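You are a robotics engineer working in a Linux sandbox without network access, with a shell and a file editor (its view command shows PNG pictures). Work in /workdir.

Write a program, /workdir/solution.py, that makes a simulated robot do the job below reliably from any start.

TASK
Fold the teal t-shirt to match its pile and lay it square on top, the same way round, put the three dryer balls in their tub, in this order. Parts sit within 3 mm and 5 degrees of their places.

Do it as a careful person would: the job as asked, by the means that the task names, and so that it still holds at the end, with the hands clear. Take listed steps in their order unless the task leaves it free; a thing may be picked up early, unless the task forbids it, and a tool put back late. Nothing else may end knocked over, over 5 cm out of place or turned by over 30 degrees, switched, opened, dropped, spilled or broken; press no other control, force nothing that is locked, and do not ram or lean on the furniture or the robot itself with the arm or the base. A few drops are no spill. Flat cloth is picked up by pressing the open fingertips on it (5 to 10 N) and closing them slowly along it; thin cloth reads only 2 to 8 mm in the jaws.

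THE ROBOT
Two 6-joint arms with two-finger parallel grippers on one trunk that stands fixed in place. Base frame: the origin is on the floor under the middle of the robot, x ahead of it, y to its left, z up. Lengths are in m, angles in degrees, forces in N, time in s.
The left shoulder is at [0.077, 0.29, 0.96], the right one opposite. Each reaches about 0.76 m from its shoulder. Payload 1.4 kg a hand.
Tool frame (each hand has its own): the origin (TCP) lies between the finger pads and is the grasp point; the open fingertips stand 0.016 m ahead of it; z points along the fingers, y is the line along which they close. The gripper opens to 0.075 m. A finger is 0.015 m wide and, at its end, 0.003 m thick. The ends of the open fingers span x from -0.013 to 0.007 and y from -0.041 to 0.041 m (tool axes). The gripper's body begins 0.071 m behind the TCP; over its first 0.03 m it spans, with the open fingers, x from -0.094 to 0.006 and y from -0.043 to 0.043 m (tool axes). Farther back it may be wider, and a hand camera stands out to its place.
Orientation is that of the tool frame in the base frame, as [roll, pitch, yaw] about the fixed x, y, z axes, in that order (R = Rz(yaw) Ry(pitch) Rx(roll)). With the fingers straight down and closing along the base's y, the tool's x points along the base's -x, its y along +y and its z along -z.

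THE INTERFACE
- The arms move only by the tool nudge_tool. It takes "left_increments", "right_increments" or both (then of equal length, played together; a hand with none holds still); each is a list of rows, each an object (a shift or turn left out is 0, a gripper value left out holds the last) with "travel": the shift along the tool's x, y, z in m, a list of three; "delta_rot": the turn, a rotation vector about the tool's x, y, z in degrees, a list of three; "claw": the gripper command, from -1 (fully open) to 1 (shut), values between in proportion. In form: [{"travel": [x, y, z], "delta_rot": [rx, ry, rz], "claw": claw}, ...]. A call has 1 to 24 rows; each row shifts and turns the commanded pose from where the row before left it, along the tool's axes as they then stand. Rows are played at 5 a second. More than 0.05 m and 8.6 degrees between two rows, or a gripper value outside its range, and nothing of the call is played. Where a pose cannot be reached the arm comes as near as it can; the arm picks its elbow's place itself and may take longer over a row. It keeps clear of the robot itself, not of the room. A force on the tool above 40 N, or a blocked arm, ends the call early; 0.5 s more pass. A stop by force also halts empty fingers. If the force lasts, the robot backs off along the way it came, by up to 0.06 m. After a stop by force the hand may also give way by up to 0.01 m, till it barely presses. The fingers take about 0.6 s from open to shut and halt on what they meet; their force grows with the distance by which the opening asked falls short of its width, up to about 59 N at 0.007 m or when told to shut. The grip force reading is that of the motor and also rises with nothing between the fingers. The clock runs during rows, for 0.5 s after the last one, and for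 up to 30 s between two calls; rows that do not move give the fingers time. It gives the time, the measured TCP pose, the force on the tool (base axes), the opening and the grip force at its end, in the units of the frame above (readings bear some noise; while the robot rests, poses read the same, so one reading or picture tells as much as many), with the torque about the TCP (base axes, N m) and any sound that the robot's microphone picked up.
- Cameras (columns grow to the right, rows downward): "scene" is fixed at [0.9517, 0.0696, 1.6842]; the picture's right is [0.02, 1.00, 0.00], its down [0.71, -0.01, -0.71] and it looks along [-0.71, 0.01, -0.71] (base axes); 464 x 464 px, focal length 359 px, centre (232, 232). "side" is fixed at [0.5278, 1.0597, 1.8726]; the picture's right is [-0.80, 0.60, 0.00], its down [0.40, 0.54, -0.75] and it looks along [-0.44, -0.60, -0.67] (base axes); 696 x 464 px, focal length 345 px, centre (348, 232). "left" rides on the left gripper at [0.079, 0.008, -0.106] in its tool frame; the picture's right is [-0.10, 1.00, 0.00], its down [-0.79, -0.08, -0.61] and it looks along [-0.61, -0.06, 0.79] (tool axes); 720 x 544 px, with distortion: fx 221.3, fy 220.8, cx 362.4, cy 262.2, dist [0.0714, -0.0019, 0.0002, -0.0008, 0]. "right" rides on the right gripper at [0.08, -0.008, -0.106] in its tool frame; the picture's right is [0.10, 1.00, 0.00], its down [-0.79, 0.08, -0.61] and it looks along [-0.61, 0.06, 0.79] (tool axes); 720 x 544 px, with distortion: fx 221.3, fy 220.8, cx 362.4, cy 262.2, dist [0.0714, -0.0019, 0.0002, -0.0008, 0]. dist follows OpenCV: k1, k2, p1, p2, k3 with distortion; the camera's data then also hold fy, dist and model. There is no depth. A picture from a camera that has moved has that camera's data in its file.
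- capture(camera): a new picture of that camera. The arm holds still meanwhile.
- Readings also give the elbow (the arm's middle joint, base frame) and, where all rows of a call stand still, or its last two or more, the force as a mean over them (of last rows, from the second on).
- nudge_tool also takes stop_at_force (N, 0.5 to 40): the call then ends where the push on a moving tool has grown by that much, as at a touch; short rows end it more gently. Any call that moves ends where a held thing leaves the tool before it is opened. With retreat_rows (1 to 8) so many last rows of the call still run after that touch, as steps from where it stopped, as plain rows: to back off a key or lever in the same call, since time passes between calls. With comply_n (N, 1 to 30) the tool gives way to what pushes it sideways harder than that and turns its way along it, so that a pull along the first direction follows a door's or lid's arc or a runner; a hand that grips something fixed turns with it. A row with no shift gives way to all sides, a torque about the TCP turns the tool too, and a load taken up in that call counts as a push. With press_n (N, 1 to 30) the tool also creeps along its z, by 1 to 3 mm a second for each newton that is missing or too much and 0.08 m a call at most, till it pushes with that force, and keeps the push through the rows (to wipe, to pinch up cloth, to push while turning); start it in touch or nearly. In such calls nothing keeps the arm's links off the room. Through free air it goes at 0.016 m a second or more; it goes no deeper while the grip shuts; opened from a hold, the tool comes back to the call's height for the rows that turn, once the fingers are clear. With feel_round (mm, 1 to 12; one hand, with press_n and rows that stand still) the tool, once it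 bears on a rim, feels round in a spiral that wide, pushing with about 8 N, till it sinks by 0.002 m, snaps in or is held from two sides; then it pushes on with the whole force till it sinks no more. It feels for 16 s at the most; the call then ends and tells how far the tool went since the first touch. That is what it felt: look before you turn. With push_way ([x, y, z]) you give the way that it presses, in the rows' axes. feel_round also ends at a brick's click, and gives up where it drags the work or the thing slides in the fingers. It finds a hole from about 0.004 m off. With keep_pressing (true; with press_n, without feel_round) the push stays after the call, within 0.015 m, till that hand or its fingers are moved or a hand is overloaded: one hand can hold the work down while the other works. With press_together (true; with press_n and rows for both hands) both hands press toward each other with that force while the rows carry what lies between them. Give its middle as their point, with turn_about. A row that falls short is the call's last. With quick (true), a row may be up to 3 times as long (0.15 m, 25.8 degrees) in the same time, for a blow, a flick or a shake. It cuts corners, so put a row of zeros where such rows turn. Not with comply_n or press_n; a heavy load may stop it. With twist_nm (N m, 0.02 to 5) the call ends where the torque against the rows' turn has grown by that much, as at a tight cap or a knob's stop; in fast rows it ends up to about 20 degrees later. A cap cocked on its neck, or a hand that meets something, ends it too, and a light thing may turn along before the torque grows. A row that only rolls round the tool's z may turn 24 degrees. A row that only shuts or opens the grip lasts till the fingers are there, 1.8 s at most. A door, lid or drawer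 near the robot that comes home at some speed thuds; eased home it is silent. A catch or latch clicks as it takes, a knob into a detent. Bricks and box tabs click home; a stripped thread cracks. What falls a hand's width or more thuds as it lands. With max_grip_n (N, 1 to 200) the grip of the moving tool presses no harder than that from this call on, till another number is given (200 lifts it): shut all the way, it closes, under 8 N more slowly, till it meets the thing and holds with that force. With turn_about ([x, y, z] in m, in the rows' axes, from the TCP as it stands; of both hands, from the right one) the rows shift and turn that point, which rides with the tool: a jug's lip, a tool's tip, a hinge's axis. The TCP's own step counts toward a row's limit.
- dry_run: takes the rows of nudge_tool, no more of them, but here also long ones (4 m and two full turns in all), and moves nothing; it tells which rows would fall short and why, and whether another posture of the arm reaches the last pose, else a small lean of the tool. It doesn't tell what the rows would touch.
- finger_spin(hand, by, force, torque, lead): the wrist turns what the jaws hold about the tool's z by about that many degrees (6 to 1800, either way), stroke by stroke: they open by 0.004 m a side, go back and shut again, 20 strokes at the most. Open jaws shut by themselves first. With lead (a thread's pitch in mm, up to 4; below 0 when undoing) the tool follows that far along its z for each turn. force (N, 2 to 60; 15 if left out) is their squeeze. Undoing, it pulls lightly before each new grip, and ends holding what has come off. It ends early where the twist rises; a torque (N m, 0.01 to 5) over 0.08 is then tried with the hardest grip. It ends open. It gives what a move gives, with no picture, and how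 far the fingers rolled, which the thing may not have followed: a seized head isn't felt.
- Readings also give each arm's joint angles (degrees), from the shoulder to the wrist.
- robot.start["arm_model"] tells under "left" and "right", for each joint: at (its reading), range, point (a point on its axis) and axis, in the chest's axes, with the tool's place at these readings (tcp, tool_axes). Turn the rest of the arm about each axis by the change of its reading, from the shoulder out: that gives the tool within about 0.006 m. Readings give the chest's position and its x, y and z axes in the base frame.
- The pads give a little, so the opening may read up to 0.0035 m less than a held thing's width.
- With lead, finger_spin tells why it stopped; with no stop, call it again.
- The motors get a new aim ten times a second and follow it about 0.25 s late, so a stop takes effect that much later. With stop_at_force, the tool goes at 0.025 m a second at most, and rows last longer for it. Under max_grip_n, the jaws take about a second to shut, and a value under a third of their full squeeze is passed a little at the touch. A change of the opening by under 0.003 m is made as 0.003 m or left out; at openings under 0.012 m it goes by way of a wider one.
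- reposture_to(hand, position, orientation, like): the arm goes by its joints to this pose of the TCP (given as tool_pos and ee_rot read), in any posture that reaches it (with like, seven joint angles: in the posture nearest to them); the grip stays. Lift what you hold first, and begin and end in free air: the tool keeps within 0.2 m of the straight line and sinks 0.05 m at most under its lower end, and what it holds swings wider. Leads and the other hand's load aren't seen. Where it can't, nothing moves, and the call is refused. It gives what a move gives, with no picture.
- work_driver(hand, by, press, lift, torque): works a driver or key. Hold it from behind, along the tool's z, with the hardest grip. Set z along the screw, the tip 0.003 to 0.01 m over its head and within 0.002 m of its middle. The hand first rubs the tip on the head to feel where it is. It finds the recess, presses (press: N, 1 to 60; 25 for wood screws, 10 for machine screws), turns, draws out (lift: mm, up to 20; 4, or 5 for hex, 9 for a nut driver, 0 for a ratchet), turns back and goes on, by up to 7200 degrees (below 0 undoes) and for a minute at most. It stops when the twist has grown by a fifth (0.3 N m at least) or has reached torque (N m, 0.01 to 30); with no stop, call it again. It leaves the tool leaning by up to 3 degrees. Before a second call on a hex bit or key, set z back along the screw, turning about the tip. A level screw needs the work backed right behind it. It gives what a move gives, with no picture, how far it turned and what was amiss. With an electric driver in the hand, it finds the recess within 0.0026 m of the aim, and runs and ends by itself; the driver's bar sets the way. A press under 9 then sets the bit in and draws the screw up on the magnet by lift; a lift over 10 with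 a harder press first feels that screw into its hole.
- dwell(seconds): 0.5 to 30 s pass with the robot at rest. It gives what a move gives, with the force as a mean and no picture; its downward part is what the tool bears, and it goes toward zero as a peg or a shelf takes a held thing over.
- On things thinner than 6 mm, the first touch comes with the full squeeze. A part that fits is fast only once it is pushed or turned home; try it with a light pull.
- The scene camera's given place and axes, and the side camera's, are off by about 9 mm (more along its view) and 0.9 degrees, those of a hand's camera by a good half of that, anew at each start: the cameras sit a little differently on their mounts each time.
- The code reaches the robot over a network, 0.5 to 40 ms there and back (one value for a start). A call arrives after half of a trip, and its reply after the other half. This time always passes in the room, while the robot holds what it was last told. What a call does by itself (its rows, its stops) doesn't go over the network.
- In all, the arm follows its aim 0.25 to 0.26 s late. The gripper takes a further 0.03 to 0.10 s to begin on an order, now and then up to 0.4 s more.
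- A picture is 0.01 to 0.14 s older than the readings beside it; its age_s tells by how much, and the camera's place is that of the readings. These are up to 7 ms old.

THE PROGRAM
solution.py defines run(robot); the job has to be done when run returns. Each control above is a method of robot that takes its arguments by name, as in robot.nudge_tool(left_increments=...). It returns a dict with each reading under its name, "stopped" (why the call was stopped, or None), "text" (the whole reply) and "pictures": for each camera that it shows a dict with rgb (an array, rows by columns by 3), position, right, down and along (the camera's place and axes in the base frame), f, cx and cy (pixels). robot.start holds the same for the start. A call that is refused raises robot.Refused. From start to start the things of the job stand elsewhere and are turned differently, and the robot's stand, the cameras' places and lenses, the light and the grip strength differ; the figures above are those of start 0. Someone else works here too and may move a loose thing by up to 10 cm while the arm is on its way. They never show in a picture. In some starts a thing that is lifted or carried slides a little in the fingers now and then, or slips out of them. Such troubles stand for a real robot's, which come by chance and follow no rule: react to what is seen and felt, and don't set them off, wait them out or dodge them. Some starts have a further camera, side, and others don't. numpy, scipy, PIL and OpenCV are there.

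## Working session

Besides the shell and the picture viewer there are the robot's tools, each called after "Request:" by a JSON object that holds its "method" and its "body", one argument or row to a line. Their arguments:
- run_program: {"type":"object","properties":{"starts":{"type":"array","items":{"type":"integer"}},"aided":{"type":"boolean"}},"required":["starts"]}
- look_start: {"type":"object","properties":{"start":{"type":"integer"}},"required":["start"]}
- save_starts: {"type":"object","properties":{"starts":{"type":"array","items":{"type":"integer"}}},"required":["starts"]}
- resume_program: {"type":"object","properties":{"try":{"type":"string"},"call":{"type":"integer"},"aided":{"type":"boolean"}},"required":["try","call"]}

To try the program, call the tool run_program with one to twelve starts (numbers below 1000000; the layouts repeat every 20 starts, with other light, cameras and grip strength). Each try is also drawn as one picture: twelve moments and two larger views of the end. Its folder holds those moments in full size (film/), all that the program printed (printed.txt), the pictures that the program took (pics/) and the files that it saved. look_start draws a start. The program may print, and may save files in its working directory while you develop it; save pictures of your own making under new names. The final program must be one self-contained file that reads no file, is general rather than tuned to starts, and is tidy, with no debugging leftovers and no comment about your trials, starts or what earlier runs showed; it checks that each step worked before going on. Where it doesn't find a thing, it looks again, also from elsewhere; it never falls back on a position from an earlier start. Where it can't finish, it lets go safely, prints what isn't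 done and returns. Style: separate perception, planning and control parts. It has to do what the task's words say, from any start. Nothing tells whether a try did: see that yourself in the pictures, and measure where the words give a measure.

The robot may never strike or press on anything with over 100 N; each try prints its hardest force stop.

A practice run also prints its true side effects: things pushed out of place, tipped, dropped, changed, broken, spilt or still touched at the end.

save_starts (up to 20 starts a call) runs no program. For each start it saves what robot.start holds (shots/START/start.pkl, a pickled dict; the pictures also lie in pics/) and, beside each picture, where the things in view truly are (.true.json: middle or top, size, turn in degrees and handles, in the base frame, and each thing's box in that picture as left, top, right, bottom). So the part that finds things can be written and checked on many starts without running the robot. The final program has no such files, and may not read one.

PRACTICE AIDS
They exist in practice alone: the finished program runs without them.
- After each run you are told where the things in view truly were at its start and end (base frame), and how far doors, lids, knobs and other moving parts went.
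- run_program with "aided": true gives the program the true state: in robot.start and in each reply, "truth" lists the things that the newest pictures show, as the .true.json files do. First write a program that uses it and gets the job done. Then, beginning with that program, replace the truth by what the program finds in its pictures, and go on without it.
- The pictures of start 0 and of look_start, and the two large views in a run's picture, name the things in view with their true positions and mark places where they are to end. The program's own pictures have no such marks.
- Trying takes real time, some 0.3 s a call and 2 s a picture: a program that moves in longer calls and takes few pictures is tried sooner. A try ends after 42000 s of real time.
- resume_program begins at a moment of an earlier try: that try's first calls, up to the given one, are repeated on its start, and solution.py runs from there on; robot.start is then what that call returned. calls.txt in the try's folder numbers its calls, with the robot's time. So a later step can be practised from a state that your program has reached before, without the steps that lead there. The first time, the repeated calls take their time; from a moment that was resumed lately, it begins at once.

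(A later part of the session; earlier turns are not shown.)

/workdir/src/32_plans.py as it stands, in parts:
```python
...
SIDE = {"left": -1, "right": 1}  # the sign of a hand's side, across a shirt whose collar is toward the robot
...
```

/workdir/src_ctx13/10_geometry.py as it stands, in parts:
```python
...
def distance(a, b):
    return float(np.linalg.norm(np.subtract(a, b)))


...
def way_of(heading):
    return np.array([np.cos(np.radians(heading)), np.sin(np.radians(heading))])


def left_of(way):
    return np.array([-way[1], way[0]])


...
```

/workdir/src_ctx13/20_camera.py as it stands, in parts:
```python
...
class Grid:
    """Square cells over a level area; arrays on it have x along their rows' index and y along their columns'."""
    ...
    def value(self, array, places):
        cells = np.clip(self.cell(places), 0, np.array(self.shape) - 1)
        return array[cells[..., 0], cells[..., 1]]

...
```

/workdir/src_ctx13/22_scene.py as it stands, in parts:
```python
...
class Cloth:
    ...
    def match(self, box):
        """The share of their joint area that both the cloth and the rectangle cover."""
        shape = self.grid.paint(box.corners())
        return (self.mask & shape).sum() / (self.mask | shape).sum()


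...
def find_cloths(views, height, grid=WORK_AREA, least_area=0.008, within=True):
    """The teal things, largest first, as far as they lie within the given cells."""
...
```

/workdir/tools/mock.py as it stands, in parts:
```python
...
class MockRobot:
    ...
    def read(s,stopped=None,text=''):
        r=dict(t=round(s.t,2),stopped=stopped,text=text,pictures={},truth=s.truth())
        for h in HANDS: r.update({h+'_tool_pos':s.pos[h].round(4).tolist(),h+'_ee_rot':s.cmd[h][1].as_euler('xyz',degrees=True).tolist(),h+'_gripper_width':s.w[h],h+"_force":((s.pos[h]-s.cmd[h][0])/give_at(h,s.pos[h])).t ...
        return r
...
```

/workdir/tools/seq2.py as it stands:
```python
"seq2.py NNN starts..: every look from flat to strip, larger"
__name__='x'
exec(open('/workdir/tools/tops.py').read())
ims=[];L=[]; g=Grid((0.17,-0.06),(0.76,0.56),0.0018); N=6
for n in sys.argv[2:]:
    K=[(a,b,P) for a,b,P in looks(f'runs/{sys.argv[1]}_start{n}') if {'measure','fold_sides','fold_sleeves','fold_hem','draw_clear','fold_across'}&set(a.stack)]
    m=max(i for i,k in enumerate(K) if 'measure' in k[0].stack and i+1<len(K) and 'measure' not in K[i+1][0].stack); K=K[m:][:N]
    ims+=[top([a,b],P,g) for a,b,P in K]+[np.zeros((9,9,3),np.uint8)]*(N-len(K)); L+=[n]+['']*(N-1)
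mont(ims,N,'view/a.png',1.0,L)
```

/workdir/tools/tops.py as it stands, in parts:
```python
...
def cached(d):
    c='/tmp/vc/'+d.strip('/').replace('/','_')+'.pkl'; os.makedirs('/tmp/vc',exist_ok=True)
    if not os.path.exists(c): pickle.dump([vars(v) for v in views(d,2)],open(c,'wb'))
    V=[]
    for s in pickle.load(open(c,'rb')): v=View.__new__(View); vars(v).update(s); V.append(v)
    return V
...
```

View /workdir/view/a.png

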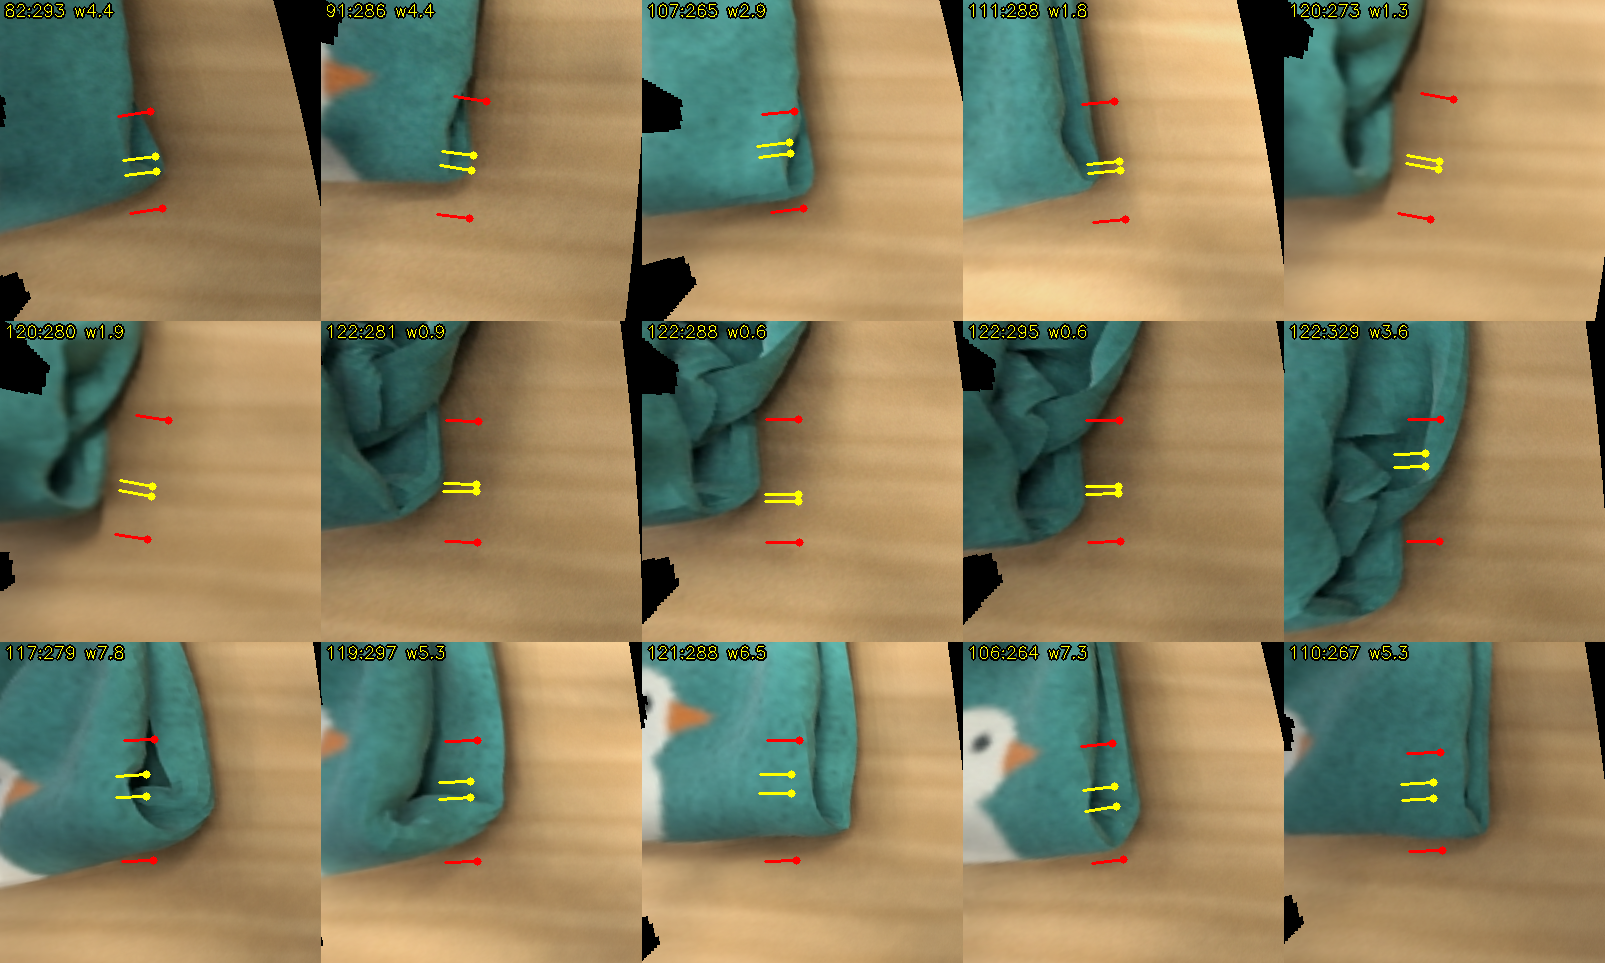

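```bash
cd /workdir && sed -n 1,125p src/22_scene.py; cat > tools/room.py <<'EOF'
"room.py NNN..: side edge in the hover view, from the planned end grips"
__name__='x'
exec(open('/workdir/tools/tops.py').read()); import re,ast
for B in sys.argv[1:]:
  for d in sorted(glob.glob(f'runs/{B}_start*')):
    V={v.n:v for v in cached(d)}; step=None; out={}
    for l in open(d+'/notes.txt'):
        m=re.search(r'== (\w+)',l)
        if m: step=m.group(1)
        m=re.search(r'box Box\(.* hd (\S+) L (\S+) W (\S+)\)',l)
        if m: way=way_of(float(m.group(1))); way*=np.sign(way[0]); W=float(m.group(3))
        m=re.match(r'(\d+) t=\d+ +closer (\[.*?\]) (\[.*?\])',l)
        if m and step in('stack','fold_across'):
            v=V[int(m.group(1))]; e=np.array(ast.literal_eval(m.group(2)))+np.array(ast.literal_eval(m.group(3)))/1000
            c=find_cloths([v],0.745,Grid(e-0.12,e+0.12),0.0005)[0]; o=-SIDE[v.hand]*left_of(way)
            a,b=(c.rim-e)@way,(c.rim-e)@o
            r=[np.median(np.r_[b[(abs(a-k)<0.005)&(b>-0.04)&c.grid.value(c.seen,c.rim+0.008*o)]]) for k in(0.01,0.02,0.03,0.04,0.06)]
            out.setdefault(step,[]).append((v.hand[0],np.round(np.array(r)*1000),e))
    for s,o in out.items(): print(d[5:],s[:5],'span %.0f'%(1000*distance(o[0][2],o[1][2])),*[f'{h} {r}' for h,r,_ in o[:2]])
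EOF
python tools/room.py 020 021 022 2>/dev/null | sort -k2,2 -s
```

```text
# ======================================================================================
# Perception: the table and the things on it
# ======================================================================================

WORK_AREA = Grid((0.12, -0.7), (0.9, 0.7))
BALL_RADIUS = 0.0245
BALL_HEIGHT, RIM_HEIGHT = 0.033, 0.049  # of the balls' middles and of the tub's rim, over the table


@dataclass
class Box:
    """A level rectangle: its middle, the way of its length, length, width and height above the floor."""
    middle: np.ndarray
    way: np.ndarray
    length: float
    width: float
    height: float

    def place(self, along, across):
        return self.middle + along * self.way + across * left_of(self.way)

    def local(self, places):
        return (np.asarray(places)[..., :2] - self.middle) @ np.column_stack([self.way, left_of(self.way)])

    def corners(self, margin=0.0):
        return np.array([self.place(a * (self.length / 2 + margin), b * (self.width / 2 + margin))
                         for a, b in ((-1, -1), (-1, 1), (1, 1), (1, -1))])

    def outside(self, places):
        """How far outside the rectangle places are; below 0 inside."""
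        return (np.abs(self.local(places)) - (self.length / 2, self.width / 2)).max(-1)


@dataclass
class Table:
    """The top's height, its near and left edges, where its free part ends on the right, and the board that lies there."""
    height: float
    near: float
    left: float
    right: float
    board: np.ndarray

    def cells(self, grid):
        places = grid.points(0)
        return (places[..., 0] > self.near - 0.045) & (places[..., 1] < self.left + 0.004)


@dataclass
class Cloth:
    """A teal thing from above: the cells that it covers, those of its white print, the cells in sight, and its height."""
    grid: Grid
    mask: np.ndarray
    printed: np.ndarray = None
    seen: np.ndarray = None
    height: float = 0.0

    @property
    def places(self):
        return places_of(self.grid, self.mask)

    @property
    def area(self):
        return self.mask.sum() * self.grid.step ** 2

    @property
    def rim(self):
        contours = cv2.findContours(self.mask.astype(np.uint8), cv2.RETR_EXTERNAL, cv2.CHAIN_APPROX_NONE)[0]
        return self.grid.place(max(contours, key=len)[:, 0, ::-1])

    @property
    def shows_print(self):
        return self.printed.sum() * self.grid.step ** 2 > 0.0012

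    def match(self, box):
        """The share of their joint area that both the cloth and the rectangle cover."""
        shape = self.grid.paint(box.corners())
        return (self.mask & shape).sum() / (self.mask | shape).sum()


def blobs(grid, mask, least_area):
    """The connected parts of a mask, largest first."""
    _, labels, stats, _ = cv2.connectedComponentsWithStats(mask.astype(np.uint8))
    order = 1 + np.argsort(-stats[1:, cv2.CC_STAT_AREA])
    return [labels == index for index in order if stats[index, cv2.CC_STAT_AREA] * grid.step ** 2 > least_area]


def morph(grid, mask, operation, radius):
    return cv2.morphologyEx(mask.astype(np.uint8), operation, grid.disc(radius)) > 0


def places_of(grid, mask):
    return grid.place(np.argwhere(mask))


def hull_of(grid, mask):
    return grid.paint(cv2.convexHull(places_of(grid, mask).astype(np.float32))[:, 0])


def from_above(views, grid, height):
    """The views blended into one picture of a level plane, the steepest counting most; and the cells in sight."""
    points = grid.points(height)
    total, weights = np.zeros(points.shape), np.zeros(grid.shape)
    for view in views:
        rgb, shown = view.sample(points)
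        steepness = (view.position[2] - height) / np.linalg.norm(points - view.position, axis=-1)
        weight = steepness ** 12 * np.minimum(ndimage.distance_transform_edt(shown) * grid.step, 0.03)
        total += rgb * weight[..., None]
        weights += weight
    return (total / np.maximum(weights, 1e-30)[..., None]).astype(np.uint8), weights > 0


def find_height(views, grid, heights, test):
    """The height at which the views agree best about what passes a colour test."""
    def discord(height):
        samples = [view.sample(grid.points(height)) for view in views]
        shown = np.sum([shown for _, shown in samples], axis=0)
        passed = np.sum([test(rgb) & shown for rgb, shown in samples], axis=0)
        return (passed * (shown - passed)).sum() / max((passed * (shown - 1)).sum(), 1) if (passed > 1).any() else 1.0

    return float(min(heights, key=discord))


def box_along(places, way, height, trim=0.015):
020_start81 fold_ span 156 l [12. 17. 17. 17. 20.] r [4. 5. 5. 8. 8.]
020_start82 fold_ span 175 l [ 5.  8. 11. 14. 19.] r [-12.  -8.  -7.  -9. -11.]
020_start83 fold_ span 166 l [10. 11. 11. 10.  7.] r [-12.  -9.  -7.  -4.  -3.]
020_start87 fold_ span 166 l [ 6.  8. 10.  9.  9.] r [-8. -6. -8. -5. -5.]
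020_start88 fold_ span 165 l [ 4.  9. 15. 18. 23.] r [-14. -11. -11. -10. -11.]
020_start89 fold_ span 154 l [0. 0. 3. 5. 5.] r [-0.  6. 11. 15.  3.]
020_start91 fold_ span 168 l [ 1.  5.  8. 12. 13.] r [ -9. -11. -14. -16. -21.]
021_start101 fold_ span 155 l [11. 15. 17. 20. 21.] r [-3.  1.  4.  6.  7.]
021_start103 fold_ span 162 l [10.  9. 11. 11. 10.] r [ -8.  -5.  -7. -13. -10.]
021_start104 fold_ span 156 l [ 4. 10. 11.  7. 13.] r [12. 12. 13. 13. 15.]
021_start105 fold_ span 168 l [ 7. 11. 11. 12. 10.] r [ 3.  4.  3. -0. -2.]
021_start106 fold_ span 151 l [ 9. 11. 12. 14. 16.] r [-15. -13. -10.  -7.  -2.]
021_start107 fold_ span 157 l [ 9. 12. 14. 14. 14.] r [-27. -24. -25. -26. -26.]
021_start109 fold_ span 169 l [2. 5. 5. 6. 7.] r [-8. -1.  3.  6.  9.]
021_start110 fold_ span 156 l [ 6. 10. 12. 11. 11.] r [-4. -2.  0.  3.  9.]
021_start111 fold_ span 168 l [ 6.  8.  9. 11. 13.] r [-12. -12. -11. -11. -11.]
022_start117 fold_ span 162 l [10. 13. 15. 17. 20.] r [-6. -3.  1.  4.  8.]
022_start119 fold_ span 158 l [10. 13. 13. 13. 16.] r [-25.  -7.  -5.  -3.  -2.]
022_start120 fold_ span 180 l [9. 9. 8. 8. 7.] r [-27. -27. -30. -36. -39.]
022_start121 fold_ span 166 l [16. 16. 18. 17. 19.] r [0. 0. 4. 5. 7.]
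022_start122 fold_ span 167 l [ 9. 10. 10. 11.  9.] r [-27. -24. -25. -27. -27.]
022_start123 fold_ span 178 l [ 5.  8. 12. 16. 20.] r [-7. -8. -7. -5. -4.]
020_start81 stack span 172 l [12. 12. 14. 14. 16.] r [14. 16. 16. 16. 14.]
020_start82 stack span 176 l [ 9. 12. 12. 13. 14.] r [ -8. -10. -13. -15. -15.]
020_start83 stack span 157 l [12. 12. 12. 14. 16.] r [-2.  0.  0.  1. -3.]
020_start87 stack span 162 l [ 6. 10. 10. 11. 11.] r [-12. -12. -13. -13. -15.]
020_start88 stack span 186 l [5. 8. 8. 9. 8.] r [12. 12. 11. 11.  9.]
020_start89 stack span 150 l [ -8. -10. -15. -15. -17.] r [0. 0. 1. 3. 3.]
020_start91 stack span 186 l [-1. -1. -0.  0. -1.] r [-14. -15. -16. -18. -15.]
021_start101 stack span 172 l [10. 12. 12. 14. 16.] r [12. 12. 12. 10.  6.]
021_start103 stack span 170 l [10. 11. 13. 15. 14.] r [-11. -11. -10.  -9.  -4.]
021_start104 stack span 192 l [ 3.  6. 10. 13. 15.] r [15. 21. 22. 21. 19.]
021_start105 stack span 162 l [ 5. 10. 12. 12. 16.] r [13. 11. 12. 10.  8.]
021_start106 stack span 168 l [16. 18. 19. 20. 20.] r [-5. -1. -2. -2. -3.]
021_start107 stack span 181 l [13. 13. 13. 12. 13.] r [-6. -5. -5. -6. -6.]
021_start109 stack span 169 l [14. 17. 15. 15. 14.] r [ 0. -3. -7. -5. -2.]
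021_start110 stack span 179 l [ 9.  9. 10. 12. 13.] r [ 9.  9. 10. 10. 11.]
021_start111 stack span 175 l [11. 14. 16. 17. 17.] r [-15. -16. -16. -16. -15.]
022_start117 stack span 183 l [15. 17. 15. 15. 16.] r [ 8. 13. 12. 13. 13.]
022_start119 stack span 185 l [15. 17. 16. 15. 13.] r [-6. -2. -0.  1.  3.]
022_start120 stack span 178 l [ 7.  8.  8.  8. 10.] r [-36. -34. -34. -36. -28.]
022_start121 stack span 182 l [ 9. 11. 12. 12. 11.] r [10. 11. 14. 14. 15.]
022_start122 stack span 174 l [ 5. 11. 14. 13. 14.] r [-25. -25. -26. -25. -20.]
```

```bash
cd /workdir && python tools/final.py 020; python tools/final.py 021; cat tools/final.py; for d in runs/02[012]_start*; do grep -q '== check_stack' $d/notes.txt || continue; echo -n "${d#runs/} "; grep -E ' pile Box' $d/notes.txt | tail -1 | cut -d' ' -f3- | tr '\n' ' '; sed -n 2p $d/notes.txt | grep -oE "'centre': \[[^]]*\]" | tr '\n' ' '; sed -n '/== stack/,$p' $d/notes.txt | grep carried | tail -1 | sed -E 's/.*carried//; s/\(\[\[.*//'; done
```

```text
101 [0.03, 0.0, 0.04, 24.0] top 0.821 open 0.27 mid [-3 -5] corners [[-96, 104], [-123, -84], [93, 97], [85, -125]] N [114 -42] H [[100, 18], [108, -32]] hands [[-80, 73], [-93, -67]] [0.807, 0.801] over 295 t=260 == balls [{'name': 'teal t-shi
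103 [0.03, 0.025, 0.04, 10.0] top 0.835 open 0.27 mid [7 9] corners [[-105, 102], [-95, -83], [146, 82], [107, -87]] N [113  24] H [[137, 47], [97, -28]] hands [[-78, 75], [-78, -87]] [0.811, 0.8] over 296 t=271 == balls [{'name': 'teal t-shi
104 [0.0, 0.0, 0.04, 10.0] top 0.823 open 0.29 mid [19  5] corners [[-63, 123], [-97, -91], [137, 98], [106, -129]] N [138   5] H [[125, 56], [103, -122]] hands [[-60, 87], [-69, -77]] [0.808, 0.797] over 324 t=312 == balls [{'name': 'teal t-shi
105 [0.03, 0.0, 0.03, 10.0] top 0.826 open 0.26 mid [-14  -9] corners [[-107, 87], [-116, -93], [131, 71], [115, -77]] N [ 84 -23] H [[122, 27], [104, -25]] hands [[-91, 78], [-100, -74]] [0.802, 0.796] over 291 t=272 == balls [{'name': 'teal t-shi
106 [0.0, 0.025, 0.04, 24.0] top 0.822 open 0.26 mid [-7  8] corners [[-106, 108], [-114, -76], [122, 106], [118, -89]] N [ 99 -13] H [[115, 55], [120, -40]] hands [[-83, 83], [-99, -77]] [0.805, 0.801] over 289 t=259 == balls [{'name': 'teal t-shi
107 [0.03, 0.025, 0.03, 24.0] top 0.821 open 0.32 mid [7 8] corners [[-107, 109], [-107, -94], [133, 114], [135, -108]] N [113  28] H [[130, 55], [144, -73]] hands [[-85, 104], [-104, -100]] [0.803, 0.802] over 291 t=258 == balls [{'name': 'teal t-shi
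109 [0.03, 0.0, 0.04, 24.0] top 0.823 open 0.28 mid [-4 -4] corners [[-112, 91], [-98, -101], [115, 84], [128, -88]] N [96 16] H [[125, 29], [127, -22]] hands [[-83, 81], [-83, -90]] [0.807, 0.803] over 297 t=273 == balls [{'name': 'teal t-shi
110 [0.0, 0.025, 0.03, 10.0] top 0.836 open 0.27 mid [-9  3] corners [[-122, 94], [-116, -98], [82, 109], [88, -105]] N [108  21] H [[99, 60], [88, -40]] hands [[-93, 86], [-99, -90]] [0.801, 0.797] over 292 t=264 == balls [{'name': 'teal t-shi
111 [0.03, 0.025, 0.04, 10.0] top 0.814 open 0.3 mid [-2 19] corners [[-123, 119], [-102, -79], [126, 105], [129, -109]] N [82 70] H [[121, 57], [132, -76]] hands [[-93, 94], [-103, -97]] [0.804, 0.8] over 315 t=280 == balls [{'name': 'teal t-shi
"final.py NNN: the stack's true corners against the true pile (mm outside of its edges)"
import pickle,sys,re,glob,numpy as np
for d in sorted(glob.glob(f'runs/{sys.argv[1]}_*')):
    L=open(d+'/notes.txt').read().split('\n'); B=[l for l in L if '  overhangs' in l][:1] or [l for l in L if '== balls' in l]
    if not B: continue
    t=eval(B[-1][B[-1].index("[{'name"):])[0]; p=max([x for x in pickle.load(open(d+'/log.pkl','rb'))['truth'] if x['name'][:6]=='folded'],key=lambda x:x['centre'][2])
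    a=np.radians(p['yaw']+90); w=np.array([np.cos(a),np.sin(a)]); w*=np.sign(w[0]); A=np.array([w,(-w[1],w[0])]).T; f=lambda q:((np.array(q)[...,:2]-p['centre'][:2])@A*1000).round().astype(int)
    C=f(t['corners']); C=C[np.lexsort((-C[:,1],C[:,0]>0))]; s=[i for i,l in enumerate(L) if '== stack' in l][-1]
    last=[l for l in L[s:L.index(B[-1])] if '  carried' in l][-1]; at=eval(re.search(r'at (\[\[.*?\]\])',last)[1]); mine=eval(re.search(r'Box\((\[.*?\])',next(l for l in L[s:] if '  pile ' in l))[1])
    V=eval(next(l for l in L if 'variant' in l).split('variant')[1])
    print(d[-3:],list(V.values())[-4:],'top',t['top_z'],'open',t['lies_open'],'mid',f(t['centre']),'corners',C.tolist(),'N',f(t['neck']),'H',f(t['own_corners'][:2]).tolist(),'hands',f(at).tolist(),[q[2] for q in at],'over',B[-1].split('overhangs')[-1].split(']')[0][:40])
021_start101   pile Box([0.388, -0.368] hd -4.2 L 0.223 W 0.198) 'centre': [0.4, -0.377, 0.75]  [[[0.308, -0.271, 0.78], [0.295, -0.447, 0.796]]] at [[0.312, -0.294, 0.807], [0.297, -0.433, 0.801]] [0.0068, 0.0062] 
021_start103   pile Box([0.388, -0.374] hd 5.2 L 0.227 W 0.201) 'centre': [0.4, -0.376, 0.75]  [[[0.298, -0.293, 0.796], [0.314, -0.466, 0.801]]] at [[0.305, -0.302, 0.811], [0.316, -0.463, 0.8]] [0.0084, 0.0049] 
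021_start104   pile Box([0.373, -0.386] hd 1.3 L 0.224 W 0.198) 'centre': [0.378, -0.394, 0.75]  [[[0.297, -0.282, 0.784], [0.301, -0.479, 0.8]]] at [[0.305, -0.302, 0.808], [0.302, -0.466, 0.797]] [0.0074, 0.008] 
021_start105   pile Box([0.405, -0.386] hd 6.0 L 0.223 W 0.199) 'centre': [0.423, -0.388, 0.75]  [[[0.305, -0.316, 0.792], [0.322, -0.483, 0.8]]] at [[0.308, -0.322, 0.802], [0.32, -0.474, 0.796]] [0.0051, 0.0073] 
021_start106   pile Box([0.407, -0.372] hd -4.2 L 0.227 W 0.200) 'centre': [0.42, -0.381, 0.75]  [[[0.324, -0.279, 0.79], [0.311, -0.452, 0.802]]] at [[0.329, -0.287, 0.805], [0.311, -0.446, 0.801]] [0.0067, 0.0067] 
021_start107   pile Box([0.382, -0.387] hd 3.1 L 0.225 W 0.201) 'centre': [0.399, -0.389, 0.75]  [[[0.282, -0.29, 0.794], [0.293, -0.507, 0.8]]] at [[0.291, -0.29, 0.803], [0.29, -0.495, 0.802]] [0.0061, 0.0029] 
021_start109   pile Box([0.378, -0.386] hd 3.9 L 0.226 W 0.201) 'centre': [0.392, -0.389, 0.75]  [[[0.289, -0.309, 0.801], [0.301, -0.483, 0.8]]] at [[0.291, -0.31, 0.807], [0.303, -0.481, 0.803]] [0.0061, 0.008] 
021_start110   pile Box([0.41, -0.379] hd -6.3 L 0.225 W 0.202) 'centre': [0.422, -0.393, 0.75]  [[[0.325, -0.281, 0.793], [0.305, -0.464, 0.795]]] at [[0.328, -0.286, 0.801], [0.307, -0.461, 0.797]] [0.007, 0.0048] 
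021_start111   pile Box([0.424, -0.38] hd -3.0 L 0.227 W 0.204) 'centre': [0.436, -0.388, 0.75]  [[[0.333, -0.279, 0.799], [0.323, -0.474, 0.801]]] at [[0.336, -0.283, 0.804], [0.322, -0.474, 0.8]] [0.0076, 0.0018] 
022_start117   pile Box([0.403, -0.388] hd 6.8 L 0.227 W 0.200) 'centre': [0.421, -0.389, 0.75]  [[[0.296, -0.311, 0.784], [0.319, -0.498, 0.802]]] at [[0.304, -0.326, 0.807], [0.319, -0.487, 0.801]] [0.0067, 0.0073] 
022_start119   pile Box([0.396, -0.366] hd -0.2 L 0.227 W 0.202) 'centre': [0.408, -0.372, 0.75]  [[[0.297, -0.274, 0.787], [0.296, -0.466, 0.8]]] at [[0.308, -0.289, 0.812], [0.298, -0.46, 0.799]] [0.0076, 0.0049] 
022_start120   pile Box([0.413, -0.383] hd 6.9 L 0.228 W 0.204) 'centre': [0.428, -0.383, 0.75]  [[[0.303, -0.304, 0.804], [0.327, -0.499, 0.799]]] at [[0.31, -0.303, 0.809], [0.33, -0.499, 0.802]] [0.007, 0.0016] 
022_start121   pile Box([0.388, -0.366] hd -3.8 L 0.223 W 0.198) 'centre': [0.4, -0.377, 0.75]  [[[0.298, -0.271, 0.782], [0.286, -0.458, 0.797]]] at [[0.306, -0.292, 0.811], [0.289, -0.445, 0.8]] [0.0068, 0.0065] 
```

```bash
cd /workdir && sed -n '/== fold_sides/,/== stack/p' runs/022_start122/notes.txt | grep -vE 'flank' | cut -c1-360; python tools/seq2.py 022 117 119 120 122 123; grep -E 'strip Box|  box Box' runs/022_start12[03]/notes.txt | cut -c1-150
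```

```text
162 t=143 == fold_sides min 69 ([[605, 366, 753], [623, 36, 764], [341, -20, 743], [249, 365, 753], [199, 181, 712]], 0.77)
162 t=143   body Box([0.43, 0.202] hd 180.0 L 0.475 W 0.356) shoulders [0.202, 0.195] hems [0.174, 0.174]
162 t=143   -- fold_sleeve [-1, 0.098]
168 t=146   closer [0.254, 0.41] [-2.0, -4.0] slant 1.1 lean 4
169 t=148   pressed [('left', 9.3, [0.001, 0.001, 0.006], 0.743)]
170 t=149   shut [('left', 0.0027)]
170 t=149   held {'left': [0.259, 0.404]} [(0.0027, 6, -15)] ([[606, 366, 753], [619, 36, 764], [340, -19, 741], [249, 385, 746], [197, 191, 713]], 0.769)
172 t=151   carried [[[0.257, 0.373, 0.783]], [[0.257, 0.331, 0.798]], [[0.257, 0.263, 0.783]]] at [[0.256, 0.264, 0.783]] [0.0027] ([[622, 296, 753], [619, 39, 764], [340, -19, 741], [251, 248, 768], [199, 186, 708]], 0.794)
174 t=152   fold edge 0.129
176 t=154   carried [[[0.257, 0.213, 0.779]], [[0.257, 0.2, 0.763]]] at [[0.257, 0.199, 0.765]] [0.0027] ([[623, 296, 750], [618, 39, 764], [340, -19, 741], [263, 185, 749], [196, 186, 707]], 0.776)
180 t=156   let go ([[624, 296, 750], [618, 39, 764], [340, -19, 741], [266, 184, 750], [196, 186, 708]], 0.777)
186 t=160   body Box([0.428, 0.206] hd 180.0 L 0.475 W 0.356) shoulders [0.205, 0.092] hems [0.174, 0.118]
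186 t=160   -- fold_whole_side [0.109, 0.075]
186 t=160   hem grip 1 [0.586, 0.032] up 0.050
194 t=166   closer [0.586, 0.032] [4.0, -2.0] slant 0.4 lean 31
195 t=166   closer [0.338, -0.016] [2.0, 12.0] slant -2.2 lean 4
196 t=168   pressed [('left', 6.3, [0.018, -0.007, 0.03], 0.74), ('right', 11.6, [0.002, 0.003, 0.025], 0.748)]
197 t=170   shut [('left', 0.0024), ('right', 0.0033)]
197 t=170   held {'left': [0.586, 0.037], 'right': [0.339, 0.005]} [(0.0024, 35, -7), (0.0033, 7, -15)] ([[632, 279, 750], [618, 23, 764], [349, 2, 741], [272, 180, 750], [196, 185, 713]], 0.777)
199 t=173   carried [[[0.59, 0.07, 0.781], [0.341, 0.039, 0.77]], [[0.59, 0.123, 0.814], [0.341, 0.072, 0.798]], [[0.59, 0.211, 0.763], [0.341, 0.113, 0.808]]] at [[0.587, 0.208, 0.766], [0.342, 0.111, 0.808]] [0.0024, 0.0033] ([[634, 279, 749], [627, 213, 764], [343, 99, 795], [273, 180, 750], [197, 184, 714]], 0.815)
203 t=175   let go ([[634, 279, 749], [622, 212, 761], [343, 99, 795], [272, 180, 750], [198, 184, 714]], 0.815)
206 t=178   carried [[[0.341, 0.154, 0.783]], [[0.341, 0.188, 0.763]]] at [[0.344, 0.189, 0.766]] [0.0033] ([[634, 279, 748], [625, 215, 760], [355, 170, 751], [272, 180, 750], [199, 183, 714]], 0.787)
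210 t=185   let go ([[634, 279, 749], [624, 214, 760], [352, 161, 763], [272, 180, 750], [198, 184, 714]], 0.787)
217 t=191   body Box([0.432, 0.198] hd 180.0 L 0.475 W 0.356) shoulders [0.108, 0.096] hems [0.072, 0.112]
217 t=191 == draw_clear min 93 ([[634, 279, 749], [624, 214, 760], [352, 161, 763], [272, 180, 750], [198, 184, 714]], 0.787)
217 t=191   body Box([0.432, 0.198] hd 180.0 L 0.475 W 0.356) shoulders [0.108, 0.096] hems [0.072, 0.112]
217 t=191   strip Box([0.43, 0.206] hd -175.9 L 0.472 W 0.190) match 0.93
217 t=191   box Box([0.43, 0.206] hd -175.9 L 0.472 W 0.190) match 0.93 length 0.466
220 t=196   pressed [('left', 9.6, [0.006, -0.004, 0.026], 0.742)]
222 t=199   drawn [[0.546, 0.215], [0.997, 0.071], 0.066] [0.614, 0.211, 0.861] ([[693, 280, 748], [686, 214, 759], [415, 158, 762], [333, 176, 750], [242, 179, 742]], 0.787)
228 t=203   body Box([0.496, 0.196] hd 180.0 L 0.475 W 0.356) shoulders [0.108, 0.092] hems [0.072, 0.114]
228 t=203   strip Box([0.485, 0.203] hd -175.3 L 0.486 W 0.189) match 0.93
228 t=203   box Box([0.485, 0.203] hd -175.3 L 0.486 W 0.189) match 0.93 length 0.480
228 t=203 == fold_across min 97 ([[693, 280, 748], [686, 214, 759], [415, 158, 762], [333, 176, 750], [242, 179, 742]], 0.787)
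228 t=203   body Box([0.496, 0.196] hd 180.0 L 0.475 W 0.356) shoulders [0.108, 0.092] hems [0.072, 0.114]
228 t=203   strip Box([0.485, 0.203] hd -175.3 L 0.486 W 0.189) match 0.93
228 t=203   box Box([0.485, 0.203] hd -175.3 L 0.486 W 0.189) match 0.93 length 0.480
234 t=209   closer [0.258, 0.266] [-4.0, -0.0] slant 2.5 lean 24
235 t=209   closer [0.272, 0.1] [-0.0, -0.0] slant 1.6 lean 21
236 t=211   pressed [('left', 10.3, [-0.0, -0.0, 0.006], 0.742), ('right', 14.9, [0.003, 0.006, 0.03], 0.749)]
237 t=213   shut [('left', 0.0), ('right', 0.0021)]
242 t=217   closer [0.258, 0.266] [-6.0, -1.0] slant -0.7 lean 24
243 t=219   pressed [('left', 8.1, [0.001, -0.0, 0.006], 0.742)]
244 t=220   shut [('left', 0.0018)]
244 t=220   held {'left': [0.281, 0.265], 'right': [0.277, 0.107]} [(0.0018, 24, -82), (0.0021, 26, 90)] ([[688, 281, 748], [680, 215, 758], [405, 150, 764], [329, 174, 748], [240, 177, 742]], 0.788)
246 t=222   carried [[[0.269, 0.271, 0.784], [0.283, 0.097, 0.784]]] at [[0.269, 0.27, 0.781], [0.283, 0.097, 0.781]] [0.0018, 0.0021] ([[682, 282, 748], [676, 217, 758], [402, 149, 762], [323, 170, 749], [237, 168, 761]], 0.795)
248 t=222   carried [[[0.268, 0.277, 0.784], [0.284, 0.091, 0.784]]] at [[0.269, 0.276, 0.782], [0.284, 0.091, 0.781]] [0.0018, 0.0021] ([[682, 282, 749], [675, 217, 758], [401, 148, 762], [322, 170, 750], [242, 168, 773]], 0.796)
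250 t=223   carried [[[0.268, 0.283, 0.784], [0.284, 0.085, 0.784]]] at [[0.268, 0.282, 0.782], [0.284, 0.086, 0.781]] [0.0018, 0.0021] ([[681, 282, 749], [674, 217, 758], [401, 146, 763], [321, 170, 751], [252, 171, 778]], 0.796)
250 t=223   took {'middle': [0.276, 0.184], 'held': [0.279, 0.184], 'span': 0.204, 'skew': -0.0} span 0.197
252 t=228   carried [[[0.175, 0.278, 0.889], [0.192, 0.075, 0.889]], [[0.22, 0.281, 0.824], [0.237, 0.079, 0.824]], [[0.563, 0.309, 0.769], [0.579, 0.106, 0.769]]] at [[0.559, 0.31, 0.772], [0.577, 0.108, 0.77]] [0.0018, 0.0021] ([[567, 282, 745], [568, 216, 757], [442, 133, 762], [511, 185, 764], [548, 197, 786]], 0.793)
257 t=232   let go ([[567, 283, 746], [570, 216, 755], [441, 132, 763], [511, 187, 765], [603, 210, 750]], 0.79)
257 t=232 == stack min 112 ([[567, 283, 746], [570, 216, 755], [441, 132, 763], [511, 187, 765], [603, 210, 750]], 0.79)
runs/022_start120/notes.txt:216 t=183   strip Box([0.442, 0.222] hd 176.6 L 0.470 W 0.191) match 0.89
runs/022_start120/notes.txt:216 t=183   box Box([0.442, 0.222] hd 176.6 L 0.470 W 0.191) match 0.89 length 0.460
runs/022_start120/notes.txt:227 t=194   strip Box([0.475, 0.215] hd 176.9 L 0.469 W 0.192) match 0.89
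runs/022_start120/notes.txt:227 t=194   box Box([0.475, 0.215] hd 176.9 L 0.469 W 0.192) match 0.89 length 0.456
runs/022_start120/notes.txt:227 t=194   strip Box([0.475, 0.215] hd 176.9 L 0.469 W 0.192) match 0.89
runs/022_start120/notes.txt:227 t=194   box Box([0.475, 0.215] hd 176.9 L 0.469 W 0.192) match 0.89 length 0.456
runs/022_start120/notes.txt:264 t=225   box Box([0.493, 0.21] hd 0.0 L 0.200 W 0.219) match 0.91 length 0.198
runs/022_start123/notes.txt:238 t=206   strip Box([0.439, 0.218] hd 174.4 L 0.465 W 0.211) match 0.92
runs/022_start123/notes.txt:238 t=206   box Box([0.439, 0.218] hd 174.4 L 0.465 W 0.211) match 0.92 length 0.461
runs/022_start123/notes.txt:249 t=217   strip Box([0.479, 0.209] hd 174.1 L 0.465 W 0.211) match 0.92
runs/022_start123/notes.txt:249 t=217   box Box([0.479, 0.209] hd 174.1 L 0.465 W 0.211) match 0.92 length 0.461
runs/022_start123/notes.txt:249 t=217   strip Box([0.479, 0.209] hd 174.1 L 0.465 W 0.211) match 0.92
runs/022_start123/notes.txt:249 t=217   box Box([0.479, 0.209] hd 174.1 L 0.465 W 0.211) match 0.92 length 0.461
```

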